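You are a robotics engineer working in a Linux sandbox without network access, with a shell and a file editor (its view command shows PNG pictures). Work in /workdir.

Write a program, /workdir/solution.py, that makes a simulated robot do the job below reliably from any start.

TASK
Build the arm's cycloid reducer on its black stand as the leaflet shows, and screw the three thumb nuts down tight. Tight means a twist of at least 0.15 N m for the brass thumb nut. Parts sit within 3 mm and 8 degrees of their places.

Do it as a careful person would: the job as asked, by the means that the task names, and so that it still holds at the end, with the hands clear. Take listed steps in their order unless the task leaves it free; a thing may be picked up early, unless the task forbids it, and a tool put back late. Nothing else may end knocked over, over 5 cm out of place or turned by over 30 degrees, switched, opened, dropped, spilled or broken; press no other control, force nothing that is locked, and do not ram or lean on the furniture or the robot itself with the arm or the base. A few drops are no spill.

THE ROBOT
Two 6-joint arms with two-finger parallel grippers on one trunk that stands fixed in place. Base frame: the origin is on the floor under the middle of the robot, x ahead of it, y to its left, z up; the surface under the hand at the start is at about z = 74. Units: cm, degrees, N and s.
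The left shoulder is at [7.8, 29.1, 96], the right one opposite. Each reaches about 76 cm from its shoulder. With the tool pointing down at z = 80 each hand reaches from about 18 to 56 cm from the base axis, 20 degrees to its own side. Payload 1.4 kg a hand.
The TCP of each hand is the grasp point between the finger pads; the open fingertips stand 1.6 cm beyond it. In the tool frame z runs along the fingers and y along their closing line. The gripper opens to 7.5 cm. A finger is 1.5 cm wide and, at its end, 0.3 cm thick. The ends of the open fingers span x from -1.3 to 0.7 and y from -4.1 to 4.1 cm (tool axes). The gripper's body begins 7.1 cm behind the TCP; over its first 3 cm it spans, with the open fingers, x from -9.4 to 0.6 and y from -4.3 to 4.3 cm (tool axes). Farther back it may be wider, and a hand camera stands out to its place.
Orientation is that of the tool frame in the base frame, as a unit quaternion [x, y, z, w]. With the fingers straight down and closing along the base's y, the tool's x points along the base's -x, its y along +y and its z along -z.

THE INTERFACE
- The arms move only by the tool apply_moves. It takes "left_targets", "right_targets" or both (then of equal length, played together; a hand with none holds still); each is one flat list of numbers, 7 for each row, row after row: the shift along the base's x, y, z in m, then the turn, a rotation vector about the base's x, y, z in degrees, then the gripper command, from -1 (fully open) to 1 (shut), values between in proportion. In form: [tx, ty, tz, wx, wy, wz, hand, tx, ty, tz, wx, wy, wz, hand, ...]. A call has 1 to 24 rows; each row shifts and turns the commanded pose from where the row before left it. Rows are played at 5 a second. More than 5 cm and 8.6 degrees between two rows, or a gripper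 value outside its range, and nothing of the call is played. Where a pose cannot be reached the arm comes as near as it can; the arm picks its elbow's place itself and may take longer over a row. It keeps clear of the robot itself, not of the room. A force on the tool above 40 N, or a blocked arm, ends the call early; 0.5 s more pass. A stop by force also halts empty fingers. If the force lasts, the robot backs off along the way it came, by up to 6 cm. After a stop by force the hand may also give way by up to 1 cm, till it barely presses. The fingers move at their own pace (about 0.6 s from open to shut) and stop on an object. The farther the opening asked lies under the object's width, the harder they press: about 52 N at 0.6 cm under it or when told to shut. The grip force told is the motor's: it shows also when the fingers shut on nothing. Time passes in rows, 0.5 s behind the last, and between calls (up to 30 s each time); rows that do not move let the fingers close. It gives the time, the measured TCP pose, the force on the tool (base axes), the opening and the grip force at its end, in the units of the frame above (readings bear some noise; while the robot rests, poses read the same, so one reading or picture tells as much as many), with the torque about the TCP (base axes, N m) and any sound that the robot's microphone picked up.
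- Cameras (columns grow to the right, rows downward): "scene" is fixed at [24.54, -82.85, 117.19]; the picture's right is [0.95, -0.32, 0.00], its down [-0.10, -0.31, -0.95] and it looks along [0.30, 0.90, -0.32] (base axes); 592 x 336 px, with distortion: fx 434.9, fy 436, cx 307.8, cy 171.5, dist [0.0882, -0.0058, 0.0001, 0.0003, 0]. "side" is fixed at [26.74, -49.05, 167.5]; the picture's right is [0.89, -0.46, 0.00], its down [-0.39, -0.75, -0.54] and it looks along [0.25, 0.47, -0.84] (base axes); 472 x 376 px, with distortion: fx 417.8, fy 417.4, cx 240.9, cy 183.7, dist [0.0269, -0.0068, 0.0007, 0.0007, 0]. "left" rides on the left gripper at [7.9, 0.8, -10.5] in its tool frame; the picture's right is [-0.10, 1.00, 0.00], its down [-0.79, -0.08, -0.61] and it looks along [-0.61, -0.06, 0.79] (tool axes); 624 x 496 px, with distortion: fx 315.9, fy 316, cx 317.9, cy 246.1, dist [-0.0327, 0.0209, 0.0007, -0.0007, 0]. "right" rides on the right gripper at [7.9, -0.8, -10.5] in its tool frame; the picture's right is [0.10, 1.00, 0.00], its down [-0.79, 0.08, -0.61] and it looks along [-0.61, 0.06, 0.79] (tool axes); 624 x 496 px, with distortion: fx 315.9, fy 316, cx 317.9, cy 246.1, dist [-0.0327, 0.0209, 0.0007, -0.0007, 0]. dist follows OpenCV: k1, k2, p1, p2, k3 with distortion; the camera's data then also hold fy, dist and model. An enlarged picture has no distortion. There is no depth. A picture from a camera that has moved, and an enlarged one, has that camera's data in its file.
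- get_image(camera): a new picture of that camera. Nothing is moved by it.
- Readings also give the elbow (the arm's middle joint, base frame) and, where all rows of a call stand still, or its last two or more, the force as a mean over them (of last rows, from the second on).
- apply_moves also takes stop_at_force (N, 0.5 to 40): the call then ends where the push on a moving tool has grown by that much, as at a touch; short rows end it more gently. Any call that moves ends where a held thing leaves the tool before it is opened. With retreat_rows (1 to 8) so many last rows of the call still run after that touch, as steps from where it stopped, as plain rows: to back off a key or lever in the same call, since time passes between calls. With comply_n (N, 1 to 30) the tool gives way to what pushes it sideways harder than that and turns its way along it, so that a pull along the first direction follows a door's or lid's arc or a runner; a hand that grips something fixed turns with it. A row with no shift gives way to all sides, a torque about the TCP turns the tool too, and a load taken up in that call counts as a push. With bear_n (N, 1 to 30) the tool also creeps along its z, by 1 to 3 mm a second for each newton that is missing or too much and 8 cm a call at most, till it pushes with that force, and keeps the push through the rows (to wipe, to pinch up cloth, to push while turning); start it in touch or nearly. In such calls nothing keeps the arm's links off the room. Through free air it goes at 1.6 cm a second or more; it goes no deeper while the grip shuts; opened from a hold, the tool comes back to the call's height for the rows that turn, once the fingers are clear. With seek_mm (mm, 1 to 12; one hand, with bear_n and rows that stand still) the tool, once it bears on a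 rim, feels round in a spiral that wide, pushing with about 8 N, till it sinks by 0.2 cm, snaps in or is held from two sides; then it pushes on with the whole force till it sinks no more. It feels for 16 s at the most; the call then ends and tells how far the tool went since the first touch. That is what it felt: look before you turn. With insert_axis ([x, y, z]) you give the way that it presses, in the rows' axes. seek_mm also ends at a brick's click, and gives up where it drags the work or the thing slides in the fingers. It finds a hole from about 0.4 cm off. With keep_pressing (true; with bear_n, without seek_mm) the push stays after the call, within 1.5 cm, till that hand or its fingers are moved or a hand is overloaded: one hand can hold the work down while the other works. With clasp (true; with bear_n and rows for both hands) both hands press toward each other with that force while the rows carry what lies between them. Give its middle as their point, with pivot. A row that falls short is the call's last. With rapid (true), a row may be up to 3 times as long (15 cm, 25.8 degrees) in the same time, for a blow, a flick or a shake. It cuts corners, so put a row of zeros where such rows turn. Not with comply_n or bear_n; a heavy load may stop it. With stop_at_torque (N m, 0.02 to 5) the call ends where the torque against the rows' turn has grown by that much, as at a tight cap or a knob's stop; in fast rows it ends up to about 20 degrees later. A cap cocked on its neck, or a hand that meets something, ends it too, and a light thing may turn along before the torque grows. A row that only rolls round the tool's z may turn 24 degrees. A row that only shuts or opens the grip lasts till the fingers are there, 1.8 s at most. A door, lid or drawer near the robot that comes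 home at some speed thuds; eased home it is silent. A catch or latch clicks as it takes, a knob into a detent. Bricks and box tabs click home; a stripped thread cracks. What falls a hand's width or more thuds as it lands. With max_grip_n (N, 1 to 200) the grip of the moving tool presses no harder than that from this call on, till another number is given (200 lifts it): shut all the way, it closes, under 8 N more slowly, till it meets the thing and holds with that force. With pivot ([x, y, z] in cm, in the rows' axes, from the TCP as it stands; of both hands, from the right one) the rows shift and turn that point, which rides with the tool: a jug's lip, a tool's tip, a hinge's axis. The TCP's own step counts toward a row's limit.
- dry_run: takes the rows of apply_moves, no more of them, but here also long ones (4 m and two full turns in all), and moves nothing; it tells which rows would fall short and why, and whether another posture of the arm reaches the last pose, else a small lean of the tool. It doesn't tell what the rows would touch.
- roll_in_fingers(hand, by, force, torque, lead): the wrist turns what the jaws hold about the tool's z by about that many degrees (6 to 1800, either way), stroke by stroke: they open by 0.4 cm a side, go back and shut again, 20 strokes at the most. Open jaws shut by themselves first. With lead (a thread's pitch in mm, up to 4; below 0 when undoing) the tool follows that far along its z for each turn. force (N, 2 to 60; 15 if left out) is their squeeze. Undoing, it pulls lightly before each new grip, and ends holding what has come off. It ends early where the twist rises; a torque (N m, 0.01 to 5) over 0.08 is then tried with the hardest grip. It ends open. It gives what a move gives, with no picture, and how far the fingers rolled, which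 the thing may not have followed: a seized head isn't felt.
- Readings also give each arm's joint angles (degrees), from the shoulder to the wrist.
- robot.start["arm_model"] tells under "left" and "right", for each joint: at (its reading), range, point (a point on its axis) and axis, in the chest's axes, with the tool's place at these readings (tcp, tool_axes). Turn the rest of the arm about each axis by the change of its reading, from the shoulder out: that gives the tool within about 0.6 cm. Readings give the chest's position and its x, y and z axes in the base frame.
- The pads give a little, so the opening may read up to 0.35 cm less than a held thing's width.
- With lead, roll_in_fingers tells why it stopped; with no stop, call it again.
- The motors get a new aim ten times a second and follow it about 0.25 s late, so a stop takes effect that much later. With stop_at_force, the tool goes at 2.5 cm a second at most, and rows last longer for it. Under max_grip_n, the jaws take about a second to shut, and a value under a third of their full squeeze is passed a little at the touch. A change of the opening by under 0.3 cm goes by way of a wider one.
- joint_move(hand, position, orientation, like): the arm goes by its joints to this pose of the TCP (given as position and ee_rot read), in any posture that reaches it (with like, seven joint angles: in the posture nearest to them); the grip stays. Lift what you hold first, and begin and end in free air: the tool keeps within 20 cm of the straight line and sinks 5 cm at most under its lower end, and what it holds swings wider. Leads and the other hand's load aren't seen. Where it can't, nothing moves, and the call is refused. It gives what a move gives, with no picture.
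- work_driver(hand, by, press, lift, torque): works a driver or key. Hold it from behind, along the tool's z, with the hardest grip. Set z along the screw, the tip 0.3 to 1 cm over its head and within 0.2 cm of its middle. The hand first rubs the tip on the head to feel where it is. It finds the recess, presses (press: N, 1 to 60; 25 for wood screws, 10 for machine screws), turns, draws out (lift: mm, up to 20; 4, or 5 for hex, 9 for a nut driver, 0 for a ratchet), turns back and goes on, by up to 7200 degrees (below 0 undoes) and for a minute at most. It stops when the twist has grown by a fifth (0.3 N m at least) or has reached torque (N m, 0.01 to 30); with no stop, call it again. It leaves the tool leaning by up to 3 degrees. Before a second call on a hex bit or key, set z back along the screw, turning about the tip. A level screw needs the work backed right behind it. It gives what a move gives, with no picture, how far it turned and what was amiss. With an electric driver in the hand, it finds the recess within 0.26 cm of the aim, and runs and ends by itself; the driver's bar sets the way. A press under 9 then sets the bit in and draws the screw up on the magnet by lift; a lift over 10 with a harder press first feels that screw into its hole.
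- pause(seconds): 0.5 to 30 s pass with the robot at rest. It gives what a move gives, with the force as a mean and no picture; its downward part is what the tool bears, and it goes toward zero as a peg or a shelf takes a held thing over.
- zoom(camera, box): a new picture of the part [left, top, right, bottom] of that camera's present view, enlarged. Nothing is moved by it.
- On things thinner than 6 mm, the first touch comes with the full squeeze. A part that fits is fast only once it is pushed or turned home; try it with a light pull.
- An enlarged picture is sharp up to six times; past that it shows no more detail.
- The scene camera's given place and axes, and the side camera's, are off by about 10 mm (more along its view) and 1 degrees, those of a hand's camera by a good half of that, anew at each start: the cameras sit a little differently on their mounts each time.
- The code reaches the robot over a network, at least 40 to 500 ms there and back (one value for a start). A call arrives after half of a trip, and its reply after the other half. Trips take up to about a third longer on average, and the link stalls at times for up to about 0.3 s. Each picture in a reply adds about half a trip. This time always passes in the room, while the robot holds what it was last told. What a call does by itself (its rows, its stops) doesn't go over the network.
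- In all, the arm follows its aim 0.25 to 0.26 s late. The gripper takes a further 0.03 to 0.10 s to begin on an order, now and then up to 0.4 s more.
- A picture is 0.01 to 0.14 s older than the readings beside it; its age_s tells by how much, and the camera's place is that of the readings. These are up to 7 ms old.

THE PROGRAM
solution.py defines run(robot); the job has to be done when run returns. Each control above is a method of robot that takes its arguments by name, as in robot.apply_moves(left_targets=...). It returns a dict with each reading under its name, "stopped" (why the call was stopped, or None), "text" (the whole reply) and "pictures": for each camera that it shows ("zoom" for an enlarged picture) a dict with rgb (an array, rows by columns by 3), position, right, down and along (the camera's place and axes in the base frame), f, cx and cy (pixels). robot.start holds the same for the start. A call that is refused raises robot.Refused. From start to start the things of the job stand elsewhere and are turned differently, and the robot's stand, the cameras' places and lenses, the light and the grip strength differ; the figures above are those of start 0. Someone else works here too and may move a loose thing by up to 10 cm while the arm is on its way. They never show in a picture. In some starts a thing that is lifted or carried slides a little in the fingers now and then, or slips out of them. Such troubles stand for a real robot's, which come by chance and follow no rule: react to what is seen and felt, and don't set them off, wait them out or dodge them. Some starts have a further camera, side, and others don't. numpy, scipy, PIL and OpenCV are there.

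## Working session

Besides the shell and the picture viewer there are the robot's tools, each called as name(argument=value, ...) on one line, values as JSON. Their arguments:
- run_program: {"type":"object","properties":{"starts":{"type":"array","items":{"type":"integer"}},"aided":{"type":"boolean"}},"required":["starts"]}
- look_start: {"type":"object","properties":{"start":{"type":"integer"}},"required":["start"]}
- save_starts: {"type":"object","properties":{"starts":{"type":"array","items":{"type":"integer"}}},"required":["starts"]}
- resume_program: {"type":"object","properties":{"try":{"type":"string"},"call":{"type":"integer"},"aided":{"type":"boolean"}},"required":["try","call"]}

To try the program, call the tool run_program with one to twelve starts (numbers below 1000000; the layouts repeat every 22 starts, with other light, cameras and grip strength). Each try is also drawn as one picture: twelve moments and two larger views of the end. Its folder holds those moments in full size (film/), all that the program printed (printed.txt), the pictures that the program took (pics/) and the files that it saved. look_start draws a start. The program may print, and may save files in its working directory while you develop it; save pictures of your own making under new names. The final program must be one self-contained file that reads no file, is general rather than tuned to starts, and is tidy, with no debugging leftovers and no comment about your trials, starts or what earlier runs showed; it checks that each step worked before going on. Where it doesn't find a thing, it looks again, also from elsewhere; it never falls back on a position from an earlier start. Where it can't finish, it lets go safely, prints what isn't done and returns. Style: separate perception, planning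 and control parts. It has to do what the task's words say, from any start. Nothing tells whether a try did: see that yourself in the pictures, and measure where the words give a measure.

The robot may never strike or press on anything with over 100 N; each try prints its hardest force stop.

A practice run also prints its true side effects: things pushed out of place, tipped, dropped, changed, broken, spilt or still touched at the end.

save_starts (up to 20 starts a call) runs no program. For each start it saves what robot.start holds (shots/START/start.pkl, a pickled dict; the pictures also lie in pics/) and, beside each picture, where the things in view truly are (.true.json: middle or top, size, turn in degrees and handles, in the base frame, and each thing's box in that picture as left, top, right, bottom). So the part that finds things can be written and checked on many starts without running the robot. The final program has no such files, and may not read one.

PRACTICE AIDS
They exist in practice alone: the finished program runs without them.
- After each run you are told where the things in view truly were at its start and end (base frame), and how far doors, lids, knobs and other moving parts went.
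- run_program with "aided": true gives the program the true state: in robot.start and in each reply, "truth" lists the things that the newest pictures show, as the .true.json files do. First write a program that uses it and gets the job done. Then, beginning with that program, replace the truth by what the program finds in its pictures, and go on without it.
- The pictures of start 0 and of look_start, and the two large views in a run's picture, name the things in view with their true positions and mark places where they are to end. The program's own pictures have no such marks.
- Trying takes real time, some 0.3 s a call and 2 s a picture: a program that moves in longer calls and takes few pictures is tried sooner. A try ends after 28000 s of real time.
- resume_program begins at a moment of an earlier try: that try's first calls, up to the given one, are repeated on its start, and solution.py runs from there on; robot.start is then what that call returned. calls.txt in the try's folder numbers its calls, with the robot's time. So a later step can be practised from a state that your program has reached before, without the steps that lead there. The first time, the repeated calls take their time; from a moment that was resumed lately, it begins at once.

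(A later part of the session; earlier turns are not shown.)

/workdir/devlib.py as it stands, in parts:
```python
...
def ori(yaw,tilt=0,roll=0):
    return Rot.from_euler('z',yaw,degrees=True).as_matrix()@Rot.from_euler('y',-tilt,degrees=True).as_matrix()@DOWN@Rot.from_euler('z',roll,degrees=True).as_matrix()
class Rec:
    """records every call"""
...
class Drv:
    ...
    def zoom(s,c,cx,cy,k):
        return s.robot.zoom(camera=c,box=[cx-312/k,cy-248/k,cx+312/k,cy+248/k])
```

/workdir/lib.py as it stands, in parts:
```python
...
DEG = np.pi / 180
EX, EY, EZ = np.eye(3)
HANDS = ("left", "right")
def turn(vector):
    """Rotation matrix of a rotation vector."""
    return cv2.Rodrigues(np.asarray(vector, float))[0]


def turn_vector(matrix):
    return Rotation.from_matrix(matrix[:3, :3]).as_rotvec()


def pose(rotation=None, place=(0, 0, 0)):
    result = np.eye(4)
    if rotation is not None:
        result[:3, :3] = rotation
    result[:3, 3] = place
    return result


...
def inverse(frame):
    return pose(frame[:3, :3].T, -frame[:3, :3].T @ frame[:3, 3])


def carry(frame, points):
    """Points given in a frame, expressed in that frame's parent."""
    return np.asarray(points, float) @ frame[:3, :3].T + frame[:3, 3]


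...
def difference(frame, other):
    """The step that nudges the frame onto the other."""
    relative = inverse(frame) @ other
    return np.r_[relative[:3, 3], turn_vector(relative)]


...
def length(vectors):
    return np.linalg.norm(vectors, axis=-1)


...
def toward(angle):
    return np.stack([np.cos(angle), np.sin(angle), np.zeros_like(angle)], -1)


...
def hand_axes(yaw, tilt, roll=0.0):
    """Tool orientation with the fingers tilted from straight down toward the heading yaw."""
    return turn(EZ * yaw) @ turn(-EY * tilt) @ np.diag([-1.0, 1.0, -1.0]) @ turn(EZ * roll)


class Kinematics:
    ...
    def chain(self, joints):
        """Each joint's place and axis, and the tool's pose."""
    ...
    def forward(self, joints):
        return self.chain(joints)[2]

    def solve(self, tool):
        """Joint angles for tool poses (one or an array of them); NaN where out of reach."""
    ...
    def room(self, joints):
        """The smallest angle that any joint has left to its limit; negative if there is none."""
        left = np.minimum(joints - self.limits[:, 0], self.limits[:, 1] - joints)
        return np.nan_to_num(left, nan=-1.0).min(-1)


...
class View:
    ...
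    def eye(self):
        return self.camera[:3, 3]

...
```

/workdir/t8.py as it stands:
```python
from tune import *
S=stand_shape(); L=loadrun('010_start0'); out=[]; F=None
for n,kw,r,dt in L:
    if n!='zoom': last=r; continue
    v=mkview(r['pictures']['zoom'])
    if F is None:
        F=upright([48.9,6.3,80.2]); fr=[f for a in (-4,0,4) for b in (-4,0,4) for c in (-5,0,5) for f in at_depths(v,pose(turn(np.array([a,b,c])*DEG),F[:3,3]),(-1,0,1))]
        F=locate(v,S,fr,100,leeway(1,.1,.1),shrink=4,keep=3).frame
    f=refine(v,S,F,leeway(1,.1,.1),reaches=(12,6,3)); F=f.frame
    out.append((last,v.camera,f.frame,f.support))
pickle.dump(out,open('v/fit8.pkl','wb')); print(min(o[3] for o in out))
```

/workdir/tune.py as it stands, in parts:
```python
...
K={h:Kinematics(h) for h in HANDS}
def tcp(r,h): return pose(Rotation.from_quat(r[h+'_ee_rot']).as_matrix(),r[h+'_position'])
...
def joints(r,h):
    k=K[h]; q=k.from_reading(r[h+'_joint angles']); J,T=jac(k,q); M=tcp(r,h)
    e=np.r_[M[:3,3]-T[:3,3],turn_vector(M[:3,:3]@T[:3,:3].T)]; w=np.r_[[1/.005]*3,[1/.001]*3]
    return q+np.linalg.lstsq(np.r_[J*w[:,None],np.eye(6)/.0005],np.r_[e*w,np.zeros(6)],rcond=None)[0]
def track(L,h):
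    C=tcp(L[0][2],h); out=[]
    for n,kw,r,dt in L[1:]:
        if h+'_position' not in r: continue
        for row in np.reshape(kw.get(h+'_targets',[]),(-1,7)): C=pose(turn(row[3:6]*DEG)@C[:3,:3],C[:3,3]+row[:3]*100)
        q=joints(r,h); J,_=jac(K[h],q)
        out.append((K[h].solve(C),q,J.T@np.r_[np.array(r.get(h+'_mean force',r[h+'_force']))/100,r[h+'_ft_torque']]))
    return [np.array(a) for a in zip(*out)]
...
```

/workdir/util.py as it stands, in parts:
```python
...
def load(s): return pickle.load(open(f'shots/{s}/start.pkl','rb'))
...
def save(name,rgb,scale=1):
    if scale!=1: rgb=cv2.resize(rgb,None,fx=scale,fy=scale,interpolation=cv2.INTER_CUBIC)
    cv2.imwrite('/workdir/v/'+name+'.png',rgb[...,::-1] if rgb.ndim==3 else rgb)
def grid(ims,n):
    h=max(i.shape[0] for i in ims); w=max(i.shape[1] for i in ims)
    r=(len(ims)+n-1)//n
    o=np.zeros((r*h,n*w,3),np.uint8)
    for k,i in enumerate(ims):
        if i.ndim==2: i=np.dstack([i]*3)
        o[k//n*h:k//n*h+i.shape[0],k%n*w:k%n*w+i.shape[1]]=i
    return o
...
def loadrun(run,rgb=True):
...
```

View /workdir/v/z0.png

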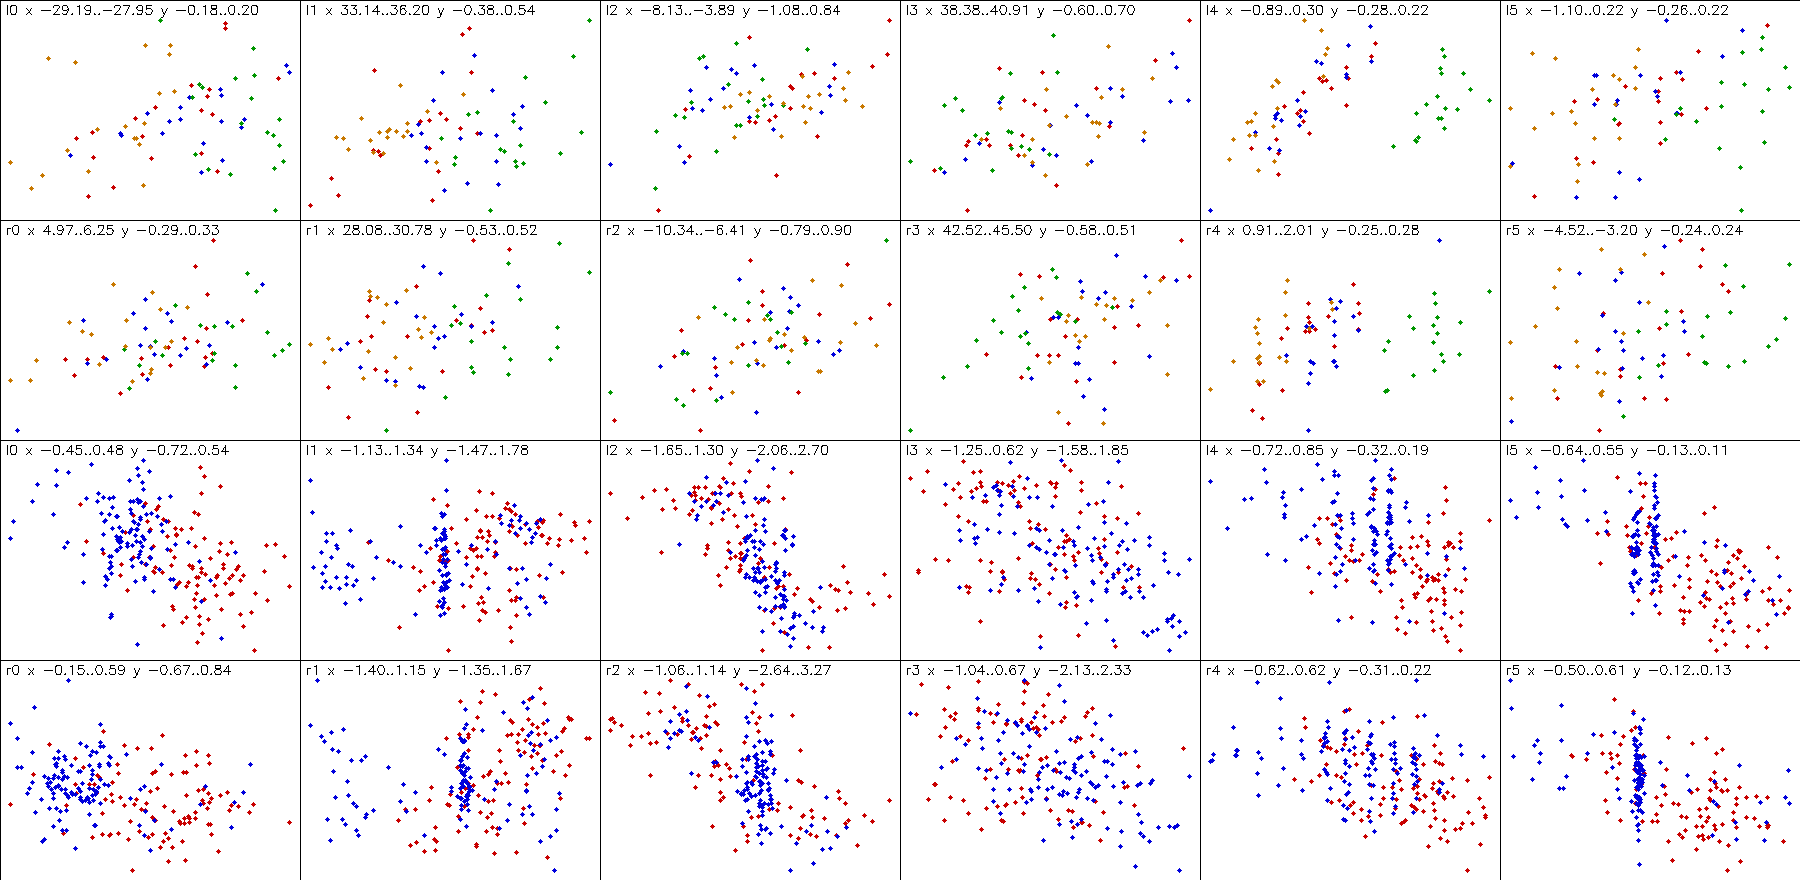

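```bash
cd /workdir; cat > solution.py <<'E'
import sys,os; sys.path.insert(0,'/workdir')
from tune import *
from devlib import *
W=np.array([.3,.9,.62,.55,.45,.45])*DEG
OFF={'left':np.array([-.9,-1.1,1.2,-2.5,2.4,.2])*DEG,'right':np.array([-.6,-.4,-.9,-1.3,.7,-.9])*DEG}
def torque(k,q):
    P,A,T=k.chain(q)
    ms=[((P[1]+P[2])/2,1.4,2),((P[2]+P[3])/2,1.0,3),(P[4],0.8,4),(carry(T,[-4.4,0,-10]),0.8,6)]
    t=np.zeros(6)
    for c,m,n in ms: t[:n]+=(np.cross(c-P[:n],-EZ*m*9.81/100)*A[:n]).sum(1)
    return t
def off(h,q): return OFF[h]+np.array([0,.04,.07,.47,-.5,0])*DEG*torque(K[h],q)
def run(robot):
    robot=Rec(robot); D=Drv(robot); s=int(os.getcwd().split('start')[-1]); rng=np.random.default_rng(s)
    if s==0: D.go({'left':([47,8,87],ori(-28,22)),'right':([52,-25,92],ori(10,25))},hold=1)
    else: D.go({'left':([36,38,97],ori(0,10)),'right':([36,-38,97],ori(0,10))})
    C={h:pose(D.R[h],D.p[h]) for h in HANDS}; r=D.r; T0=dict(C)
    def play(P):
        a={}
        for h,path in P.items():
            rows=[]
            for q in path:
                T=K[h].forward(q); d=((T[:3,3]-C[h][:3,3])/100).round(4); w=(turn_vector(T[:3,:3]@C[h][:3,:3].T)/DEG).round(2)
                rows+=[*d,*w,-1]; C[h]=pose(turn(w*DEG)@C[h][:3,:3],C[h][:3,3]+100*d)
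            a[h+'_targets']=[float(x) for x in rows]
        return robot.apply_moves(**a)
    if s==0:
        c={h:joints(r,h) for h in HANDS}; m=np.array([0,0,0,1,1,0]); sh=np.eye(6)[1]
        for v in range(4):
          for i in range(20 if v<3 else 14):
            P={}; Q={}
            for h in HANDS:
                q=Q[h]=c[h]+m*rng.uniform(-.5,.5,6)*DEG
                A=[np.linspace(2,.8,5),np.linspace(1.9,.7,9),np.linspace(1.6,.6,7),np.linspace(1.9,.7,7)][v]
                P[h]=[q+m*W*a*(-1)**k for k,a in enumerate(A)]+[q]
            r=play(P); D.zoom('left',318,190,1.6)
            if v==3:
                r=play({h:[Q[h]+sh*a*DEG for a in (.6,.9,1.2,1.5)] for h in HANDS}); D.zoom('left',318,190,1.6)
                r=play({h:[Q[h]+sh*a*DEG for a in (.3,-.4,-.8,-1.1,-1.1)] for h in HANDS})
        for i in range(8): r2=robot.apply_moves(right_targets=[0,.00004,0,0,0,.04,-1]*24,left_targets=[0,0,.0004,0,0,0.014,-1]*24)
        for h in HANDS: print(tcp(r2,h)[:3,3]-tcp(r,h)[:3,3],turn_vector(tcp(r2,h)@inverse(tcp(r,h)))/DEG)
        return
    def go(h,T):
        q=K[h].solve(T)
        if K[h].room(q)<.05: print('skip',T[:3,3]); return False
        q=q-off(h,q); q0=K[h].solve(C[h]); d=difference(C[h],T); n=int(max(length(d[:3])/3,length(d[3:])/DEG/6))+2
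        play({h:[q0+(q-q0)*min(1,(k+1)/n) for k in range(n+1)]}); return True
    def shot(h,X,size,name):
        k=K[h]; q=k.solve(C[h]); cam=k.forward(q+off(h,q))@k.mount; l=carry(inverse(cam),X); u=l[:2]/l[2]*316+[318,246]
        D.zoom(h,*u,min(6,496/316*l[2]/size)); names.append((name,h,X))
    names=[]
    J={22:('left',[('cam',[41.4,19,74.5],1.7,-50),('black',[46.6,27.7,74.5],4.2,-15),('disc',[55.3,38.6,74.5],5.8,0),('flange',[35.5,20.1,76.3],6,-20),('red',[26.5,-.8,74.5],2.6,-40)]),
       44:('right',[('roller',[32,-17.4,74.9],2,20),('spacer',[51.5,-29.3,74.9],2.2,0),('nut',[57.8,-14,74.6],3,10),('red',[26.5,-.8,74.5],2.6,40),('tray',[42,-19,75],16,20)]),
       66:('left',[('cover',[72.4,19.7,75],13,-10),('cam',[41.4,19,74.5],1.7,-80),('shaft',[49.1,6,81.5],3,-30),('shaft',[49.1,6,81.5],3,-75),('stand',[49.1,6,80],22,-30)])}
    h,jobs=J[s]; D.zoom(h,312,270,1.6); names.append(('fingers',h,None))
    for name,X,size,yaw in jobs:
        X=np.array(X); first=True; lastT=None
        for tilt in (-10,8,22,34,42):
            R=hand_axes(yaw*DEG,tilt*DEG); rel=np.array([1.5,0,4.5])+np.array([-.4,0,.9])*max(0,size-2.5+(3 if name=='shaft' else 0))*.8
            if name=='cover': rel=np.array([-3,0,17-tilt/4])
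            T=pose(R,X-R@rel)
            if K[h].room(K[h].solve(T))<.05: continue
            up=pose(hand_axes(yaw*DEG,max(tilt,5)*DEG+.15),[*(T[:2,3]-2*toward(yaw*DEG)[:2]),max(89,T[2,3])])
            if first: go(h,up); first=False
            go(h,T); shot(h,X,size+2.2,name); lastT=up
        if lastT is not None: go(h,lastT)
    pickle.dump(names,open('names.pkl','wb'))
E
```

```text
(no output)
```

run_program(starts=[0,22,44,66], aided=true)

```text
start 0: the program ran to its end; ended at 293 s after 199 calls; force stops 0; side effects: none; picture: runs/011_start0/film.png
truly, at the start (base frame, cm): eccentric cam middle [41.4, 19.0, 74.5], turned 7.0 degrees; small red bearing middle [26.5, -0.8, 74.5], turned 127.0 degrees; lobed disc middle [55.3, 38.6, 74.5], turned -25.0 degrees; bronze roller middle [33.9, 9.0, 74.9], turned 54.0 degrees; bronze roller middle [49.7, -18.8, 74.9], turned -14.0 degrees; bronze roller middle [49.5, -5.4, 74.9], turned -179.0 degrees; bronze roller middle [32.0, -17.4, 74.9], turned -54.0 degrees; bronze roller middle [53.7, -6.0, 74.9], turned -45.0 degrees; bronze roller middle [40.2, -20.6, 75.9], turned -166.0 degrees; bronze roller middle [36.8, 3.1, 74.9], turned 52.0 degrees; bronze roller middle [59.0, -1.7, 74.9], turned -89.0 degrees; output flange middle [35.5, 20.1, 76.1], turned 113.0 degrees; large black bearing middle [46.6, 27.7, 74.5], turned -23.0 degrees; reducer cover middle [72.4, 19.7, 75.0], turned 25.0 degrees; white spacer middle [51.5, -29.3, 74.9], turned -133.0 degrees; white spacer middle [58.6, -18.6, 74.9], turned 95.0 degrees
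truly, at the end (base frame, cm): eccentric cam middle [41.4, 19.0, 74.5], turned 7.0 degrees; small red bearing middle [26.5, -0.8, 74.5], turned 127.0 degrees; lobed disc middle [55.3, 38.6, 74.5], turned -25.0 degrees; bronze roller middle [33.9, 9.0, 74.9], turned 54.0 degrees; bronze roller middle [49.7, -18.8, 74.9], turned -14.0 degrees; bronze roller middle [49.5, -5.4, 74.9], turned -179.0 degrees; bronze roller middle [32.0, -17.4, 74.9], turned -54.0 degrees; bronze roller middle [53.7, -6.0, 74.9], turned -45.0 degrees; bronze roller middle [40.2, -20.6, 75.9], turned -166.0 degrees; bronze roller middle [36.8, 3.1, 74.9], turned 52.0 degrees; bronze roller middle [59.0, -1.7, 74.9], turned -89.0 degrees; output flange middle [35.5, 20.1, 76.1], turned 113.0 degrees; large black bearing middle [46.6, 27.7, 74.5], turned -23.0 degrees; reducer cover middle [72.4, 19.7, 75.0], turned 25.0 degrees; white spacer middle [51.5, -29.3, 74.9], turned -133.0 degrees; white spacer middle [58.6, -18.6, 74.9], turned 95.0 degrees
[ 0.07 -0.05  7.59] [-0.26   0.01   1.398]
[0.08 0.01 0.48] [ 0.036 -0.638  7.194]

start 22: the program ran to its end; ended at 84 s after 60 calls; force stops 1, the hardest at 40 N; side effects: none; picture: runs/011_start22/film.png
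truly, at the start (base frame, cm): eccentric cam middle [41.4, 19.0, 74.5], turned 7.0 degrees; small red bearing middle [26.5, -0.8, 74.5], turned 127.0 degrees; lobed disc middle [55.3, 38.6, 74.5], turned -25.0 degrees; bronze roller middle [33.9, 9.0, 74.9], turned 54.0 degrees; bronze roller middle [49.7, -18.8, 74.9], turned -14.0 degrees; bronze roller middle [49.5, -5.4, 74.9], turned -179.0 degrees; bronze roller middle [32.0, -17.4, 74.9], turned -54.0 degrees; bronze roller middle [53.7, -6.0, 74.9], turned -45.0 degrees; bronze roller middle [40.2, -20.6, 75.9], turned -166.0 degrees; bronze roller middle [36.8, 3.1, 74.9], turned 52.0 degrees; bronze roller middle [59.0, -1.7, 74.9], turned -89.0 degrees; output flange middle [35.5, 20.1, 76.1], turned 113.0 degrees; large black bearing middle [46.6, 27.7, 74.5], turned -23.0 degrees; reducer cover middle [72.4, 19.7, 75.0], turned 25.0 degrees; white spacer middle [51.5, -29.3, 74.9], turned -133.0 degrees; white spacer middle [58.6, -18.6, 74.9], turned 95.0 degrees
truly, at the end (base frame, cm): eccentric cam middle [41.4, 19.0, 74.5], turned 7.0 degrees; small red bearing middle [26.5, -0.8, 74.5], turned 127.0 degrees; lobed disc middle [55.3, 38.6, 74.5], turned -25.0 degrees; bronze roller middle [33.9, 9.0, 74.9], turned 54.0 degrees; bronze roller middle [49.7, -18.8, 74.9], turned -14.0 degrees; bronze roller middle [49.5, -5.4, 74.9], turned -179.0 degrees; bronze roller middle [32.0, -17.4, 74.9], turned -54.0 degrees; bronze roller middle [53.7, -6.0, 74.9], turned -45.0 degrees; bronze roller middle [40.2, -20.6, 75.9], turned -166.0 degrees; bronze roller middle [36.8, 3.1, 74.9], turned 52.0 degrees; bronze roller middle [59.0, -1.7, 74.9], turned -89.0 degrees; output flange middle [35.5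, 20.1, 76.1], turned 113.0 degrees; large black bearing middle [46.6, 27.7, 74.5], turned -23.0 degrees; reducer cover middle [72.4, 19.7, 75.0], turned 25.0 degrees; white spacer middle [51.5, -29.3, 74.9], turned -133.0 degrees; white spacer middle [58.6, -18.6, 74.9], turned 95.0 degrees

start 44: the program ran to its end; ended at 79 s after 56 calls; force stops 0; side effects: none; picture: runs/011_start44/film.png
truly, at the start (base frame, cm): eccentric cam middle [41.4, 19.1, 74.5], turned 7.0 degrees; small red bearing middle [26.5, -0.8, 74.5], turned 127.0 degrees; lobed disc middle [55.2, 38.6, 74.5], turned -25.0 degrees; bronze roller middle [33.9, 9.0, 74.9], turned 54.0 degrees; bronze roller middle [49.7, -18.8, 74.9], turned -14.0 degrees; bronze roller middle [49.6, -5.4, 74.9], turned -179.0 degrees; bronze roller middle [32.0, -17.4, 74.9], turned -54.0 degrees; bronze roller middle [53.7, -6.0, 74.9], turned -45.0 degrees; bronze roller middle [40.2, -20.6, 75.9], turned -166.0 degrees; bronze roller middle [36.8, 3.1, 74.9], turned 52.0 degrees; bronze roller middle [59.0, -1.6, 74.9], turned -89.0 degrees; output flange middle [35.5, 20.1, 76.1], turned 113.0 degrees; large black bearing middle [46.6, 27.7, 74.5], turned -23.0 degrees; reducer cover middle [72.4, 19.7, 75.0], turned 25.0 degrees; white spacer middle [51.5, -29.3, 74.9], turned -133.0 degrees; white spacer middle [58.6, -18.6, 74.9], turned 95.0 degrees
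truly, at the end (base frame, cm): eccentric cam middle [41.4, 19.1, 74.5], turned 7.0 degrees; small red bearing middle [26.5, -0.8, 74.5], turned 127.0 degrees; lobed disc middle [55.2, 38.6, 74.5], turned -25.0 degrees; bronze roller middle [33.9, 9.0, 74.9], turned 54.0 degrees; bronze roller middle [49.7, -18.8, 74.9], turned -14.0 degrees; bronze roller middle [49.6, -5.4, 74.9], turned -179.0 degrees; bronze roller middle [32.0, -17.4, 74.9], turned -54.0 degrees; bronze roller middle [53.7, -6.0, 74.9], turned -45.0 degrees; bronze roller middle [40.2, -20.6, 75.9], turned -166.0 degrees; bronze roller middle [36.8, 3.1, 74.9], turned 52.0 degrees; bronze roller middle [59.0, -1.6, 74.9], turned -89.0 degrees; output flange middle [35.5, 20.1, 76.1], turned 113.0 degrees; large black bearing middle [46.6, 27.7, 74.5], turned -23.0 degrees; reducer cover middle [72.4, 19.7, 75.0], turned 25.0 degrees; white spacer middle [51.5, -29.3, 74.9], turned -133.0 degrees; white spacer middle [58.6, -18.6, 74.9], turned 95.0 degrees

start 66: the program ran to its end; ended at 60 s after 50 calls; force stops 0; side effects: none; picture: runs/011_start66/film.png
truly, at the start (base frame, cm): eccentric cam middle [41.4, 19.0, 74.5], turned 7.0 degrees; small red bearing middle [26.5, -0.8, 74.5], turned 127.0 degrees; lobed disc middle [55.3, 38.6, 74.5], turned -25.0 degrees; bronze roller middle [33.9, 9.0, 74.9], turned 54.0 degrees; bronze roller middle [49.7, -18.8, 74.9], turned -14.0 degrees; bronze roller middle [49.5, -5.4, 74.9], turned -179.0 degrees; bronze roller middle [32.0, -17.4, 74.9], turned -54.0 degrees; bronze roller middle [53.7, -6.0, 74.9], turned -45.0 degrees; bronze roller middle [40.2, -20.6, 75.9], turned -166.0 degrees; bronze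 roller middle [36.8, 3.1, 74.9], turned 52.0 degrees; bronze roller middle [59.0, -1.7, 74.9], turned -89.0 degrees; output flange middle [35.5, 20.1, 76.1], turned 113.0 degrees; large black bearing middle [46.6, 27.7, 74.5], turned -23.0 degrees; reducer cover middle [72.4, 19.7, 75.0], turned 25.0 degrees; white spacer middle [51.5, -29.3, 74.9], turned -133.0 degrees; white spacer middle [58.6, -18.6, 74.9], turned 95.0 degrees
truly, at the end (base frame, cm): eccentric cam middle [41.4, 19.0, 74.5], turned 7.0 degrees; small red bearing middle [26.5, -0.8, 74.5], turned 127.0 degrees; lobed disc middle [55.3, 38.6, 74.5], turned -25.0 degrees; bronze roller middle [33.9, 9.0, 74.9], turned 54.0 degrees; bronze roller middle [49.7, -18.8, 74.9], turned -14.0 degrees; bronze roller middle [49.5, -5.4, 74.9], turned -179.0 degrees; bronze roller middle [32.0, -17.4, 74.9], turned -54.0 degrees; bronze roller middle [53.7, -6.0, 74.9], turned -45.0 degrees; bronze roller middle [40.2, -20.6, 75.9], turned -166.0 degrees; bronze roller middle [36.8, 3.1, 74.9], turned 52.0 degrees; bronze roller middle [59.0, -1.7, 74.9], turned -89.0 degrees; output flange middle [35.3, 20.2, 76.1], turned 113.0 degrees; large black bearing middle [46.6, 27.7, 74.5], turned -23.0 degrees; reducer cover middle [72.4, 19.7, 75.0], turned 25.0 degrees; white spacer middle [51.5, -29.3, 74.9], turned -133.0 degrees; white spacer middle [58.6, -18.6, 74.9], turned 95.0 degrees
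```

```bash
cd /workdir; sed -i 's/010_start0/011_start0/' t8.py; python3 t8.py; cat > t7.py <<'E'
from tune import *
L=loadrun('011_start0',False); ims=[]
P=pickle.load(open('v/fit8.pkl','rb')); k=K['left']; S0=P[0][2]
true=k.solve(np.array([S0@inverse(f)@c@inverse(k.mount) for r,c,f,s in P]))
ix=list(range(1,61))+[61+3*i+j for i in range(14) for j in (0,1)]
for h in HANDS:
    c,q,t=[a[ix] for a in track(L,h)]; x=np.arange(len(c)); k=K[h]
    if h=='left': q=true
    E=lambda q,c: np.array([turn(-EZ*a[0])@(k.forward(a)-k.forward(np.r_[b[0],a[1],b[2:]]))[:3,3] for a,b in zip(q,c)])
    e=E(q,c)
    for v in range(4):
        s=slice(20*v+1,20*v+20) if v<3 else slice(60,None,2); print(h,v,e[s].mean(0).round(2),e[s].std(0),((q-c)[s]/DEG).mean(0).round(2),((q-c)[s]/DEG).std(0).round(2))
    e=E(q[61::2],q[60::2]); print('descent',e.mean(0),e.std(0),((q[61::2]-q[60::2])/DEG).mean(0),((q[61::2]-q[60::2])/DEG).std(0))
for s in (22,44,66):
    L=loadrun('011_start%d'%s); N=pickle.load(open('runs/011_start%d/names.pkl'%s,'rb'))
    for n,p in zip(N,[r['pictures']['zoom'] for n,k,r,d in L if n=='zoom']):
        if n[0]!='fingers': ims.append(cv2.resize(p['rgb'],None,fx=.33,fy=.33,interpolation=cv2.INTER_AREA)[::-1,::-1])
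save('z0',grid(ims,9))
E
python3 t7.py
```

```text
0.7661718805769365
left 0 [-0.    0.03  0.03] [0.049 0.029 0.038] [ 0.06  0.11 -0.07  0.09 -0.06  0.05] [0.02 0.01 0.08 0.13 0.07 0.03]
left 1 [ 0.02 -0.01  0.06] [0.052 0.028 0.029] [-0.01  0.12 -0.15  0.14 -0.04  0.06] [0.01 0.01 0.06 0.14 0.08 0.04]
left 2 [ 0.04 -0.04  0.09] [0.055 0.022 0.036] [-0.03  0.14 -0.2   0.16 -0.08  0.05] [0.01 0.01 0.08 0.13 0.08 0.02]
left 3 [ 0.02 -0.03  0.07] [0.046 0.019 0.021] [-0.03  0.11 -0.17  0.16 -0.04  0.08] [0.01 0.12 0.04 0.11 0.07 0.01]
descent [ 0.002 -0.018 -0.026] [0.028 0.004 0.023] [-0.032  0.737  0.066 -0.09   0.024  0.   ] [0.006 0.146 0.053 0.077 0.008 0.008]
right 0 [-0.04  0.    0.01] [0.043 0.03  0.054] [-0.01 -0.03 -0.06  0.16  0.04 -0.01] [0.04 0.03 0.12 0.15 0.09 0.02]
right 1 [-0.02 -0.02  0.04] [0.041 0.032 0.014] [-0.03  0.   -0.1   0.15  0.01  0.01] [0.04 0.03 0.04 0.12 0.06 0.03]
right 2 [-0.01 -0.03  0.04] [0.051 0.036 0.034] [-0.06  0.02 -0.09  0.13  0.06  0.02] [0.05 0.02 0.07 0.13 0.08 0.04]
right 3 [-0.02 -0.04  0.05] [0.063 0.029 0.056] [-0.05  0.01 -0.12  0.18  0.    0.04] [0.04 0.15 0.11 0.15 0.07 0.05]
descent [ 0.032  0.004 -0.015] [0.067 0.048 0.049] [ 0.004  0.799  0.053 -0.138 -0.003  0.022] [0.059 0.19  0.088 0.123 0.025 0.042]
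```

View /workdir/v/z0.png

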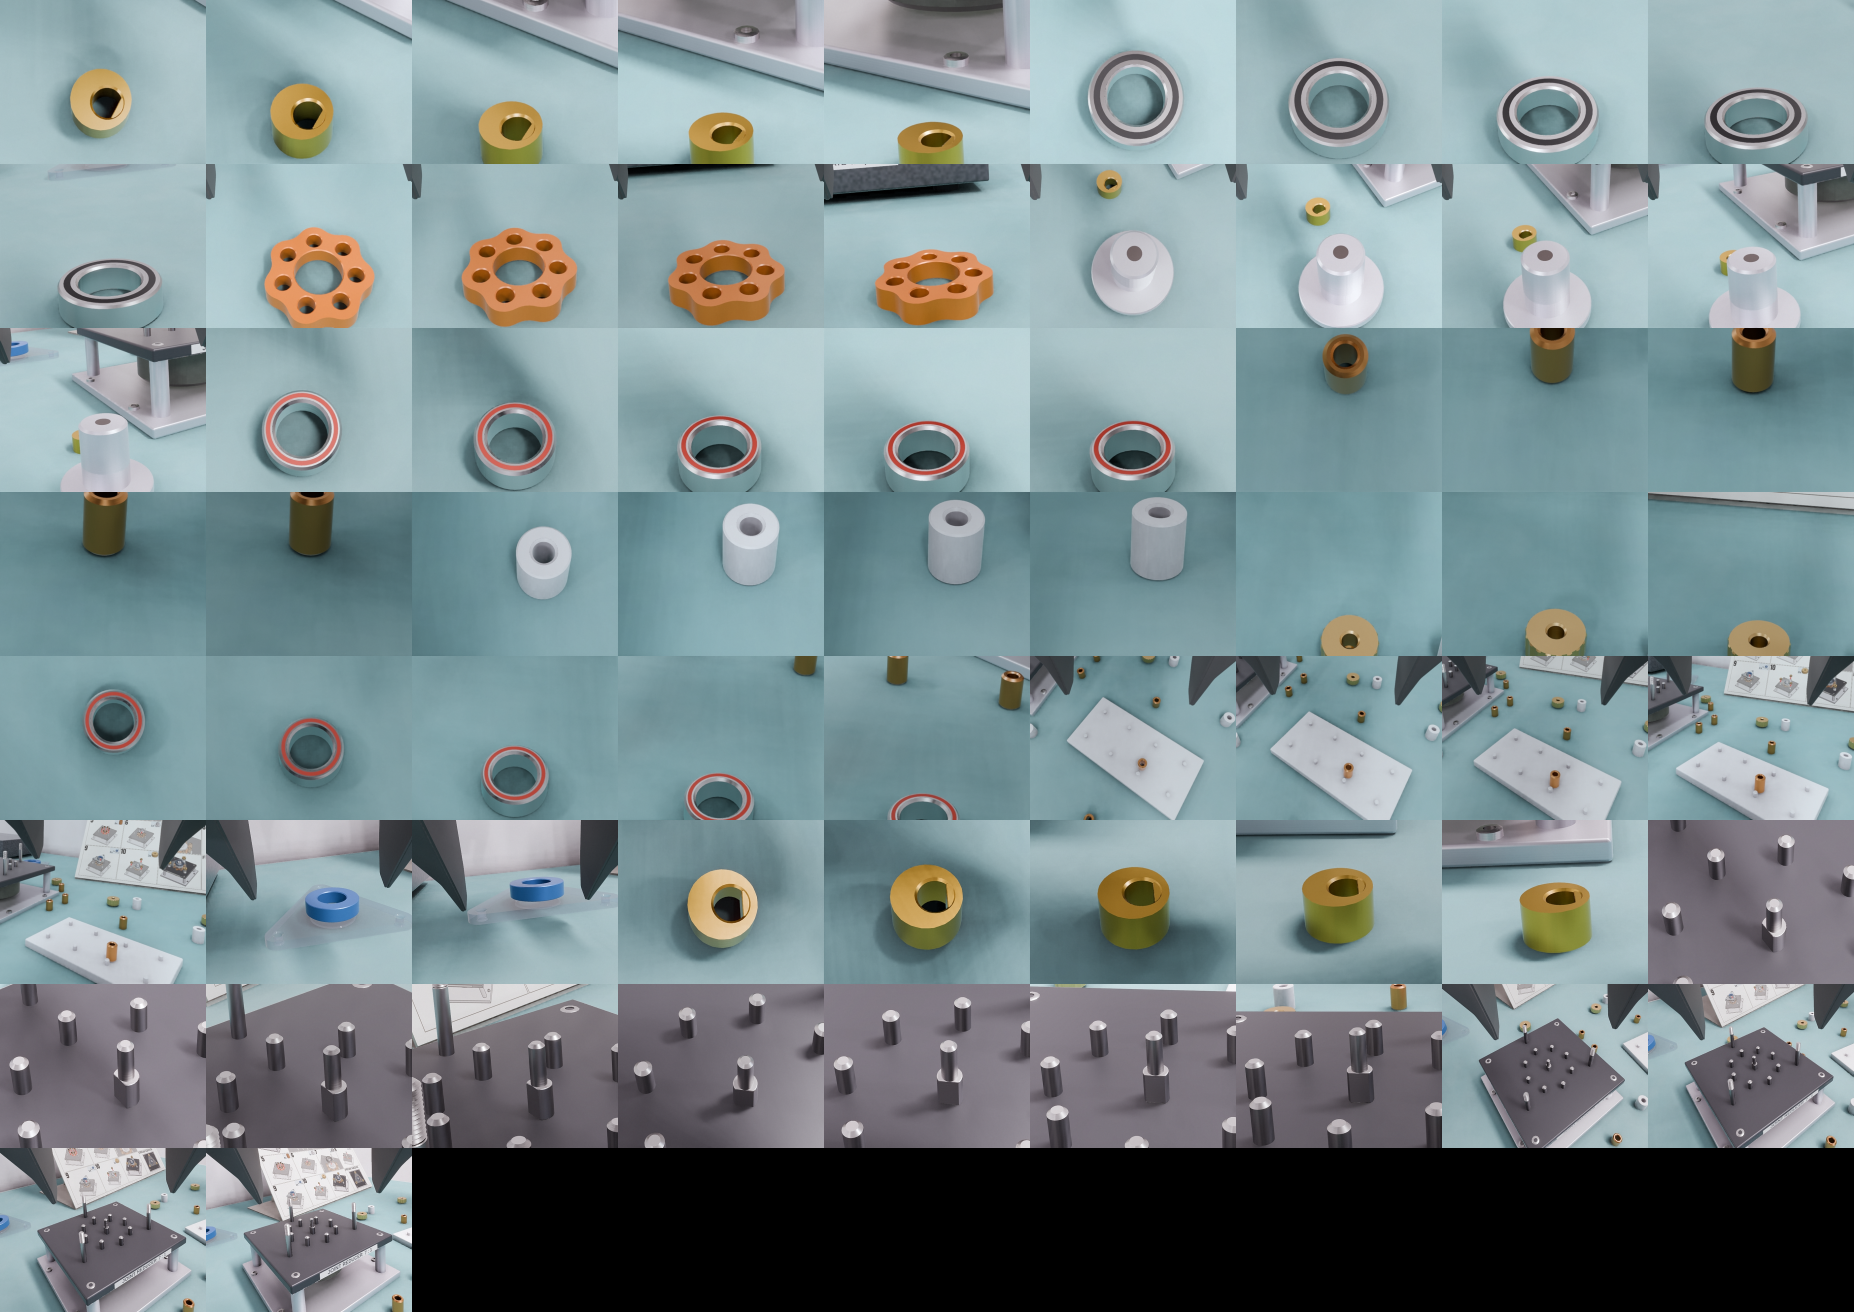

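```bash
cd /workdir; cat > parts_data.py <<'E'
from tune import *
def pics():
    D={}
    for s in (22,44,66):
        L=loadrun('011_start%d'%s); N=pickle.load(open('runs/011_start%d/names.pkl'%s,'rb'))
        for n,p in zip(N,[r['pictures']['zoom'] for n,k,r,d in L if n=='zoom']): D.setdefault(n[0],[]).append((s,n[1],n[2],p))
    return D
E
cat > t7.py <<'E'
from parts_data import *
D=pics()
g=lambda n,i: D[n][i][3]['rgb'][::-1,::-1]
c=lambda im,x,y: cv2.resize(im[y:y+300,x:x+300],(600,600),interpolation=cv2.INTER_CUBIC)
save('z0',grid([c(g('cam',5),160,110),c(g('cam',6),160,110),c(g('shaft',4),220,150),g('cover',0),g('cover',1),g('shaft',7)],3))
E
python3 t7.py; python3 - <<'E'
import cv2,sys
sys.path.insert(0,'/workdir')
from util import *
ims=[cv2.imread('/workdir/runs/003_start0/pics/%03d_zoom.png'%i)[...,::-1] for i in range(1,14)]
save('z1',grid([cv2.resize(i,None,fx=.6,fy=.6,interpolation=cv2.INTER_AREA) for i in ims],5))
E
```

```text
(no output)
```

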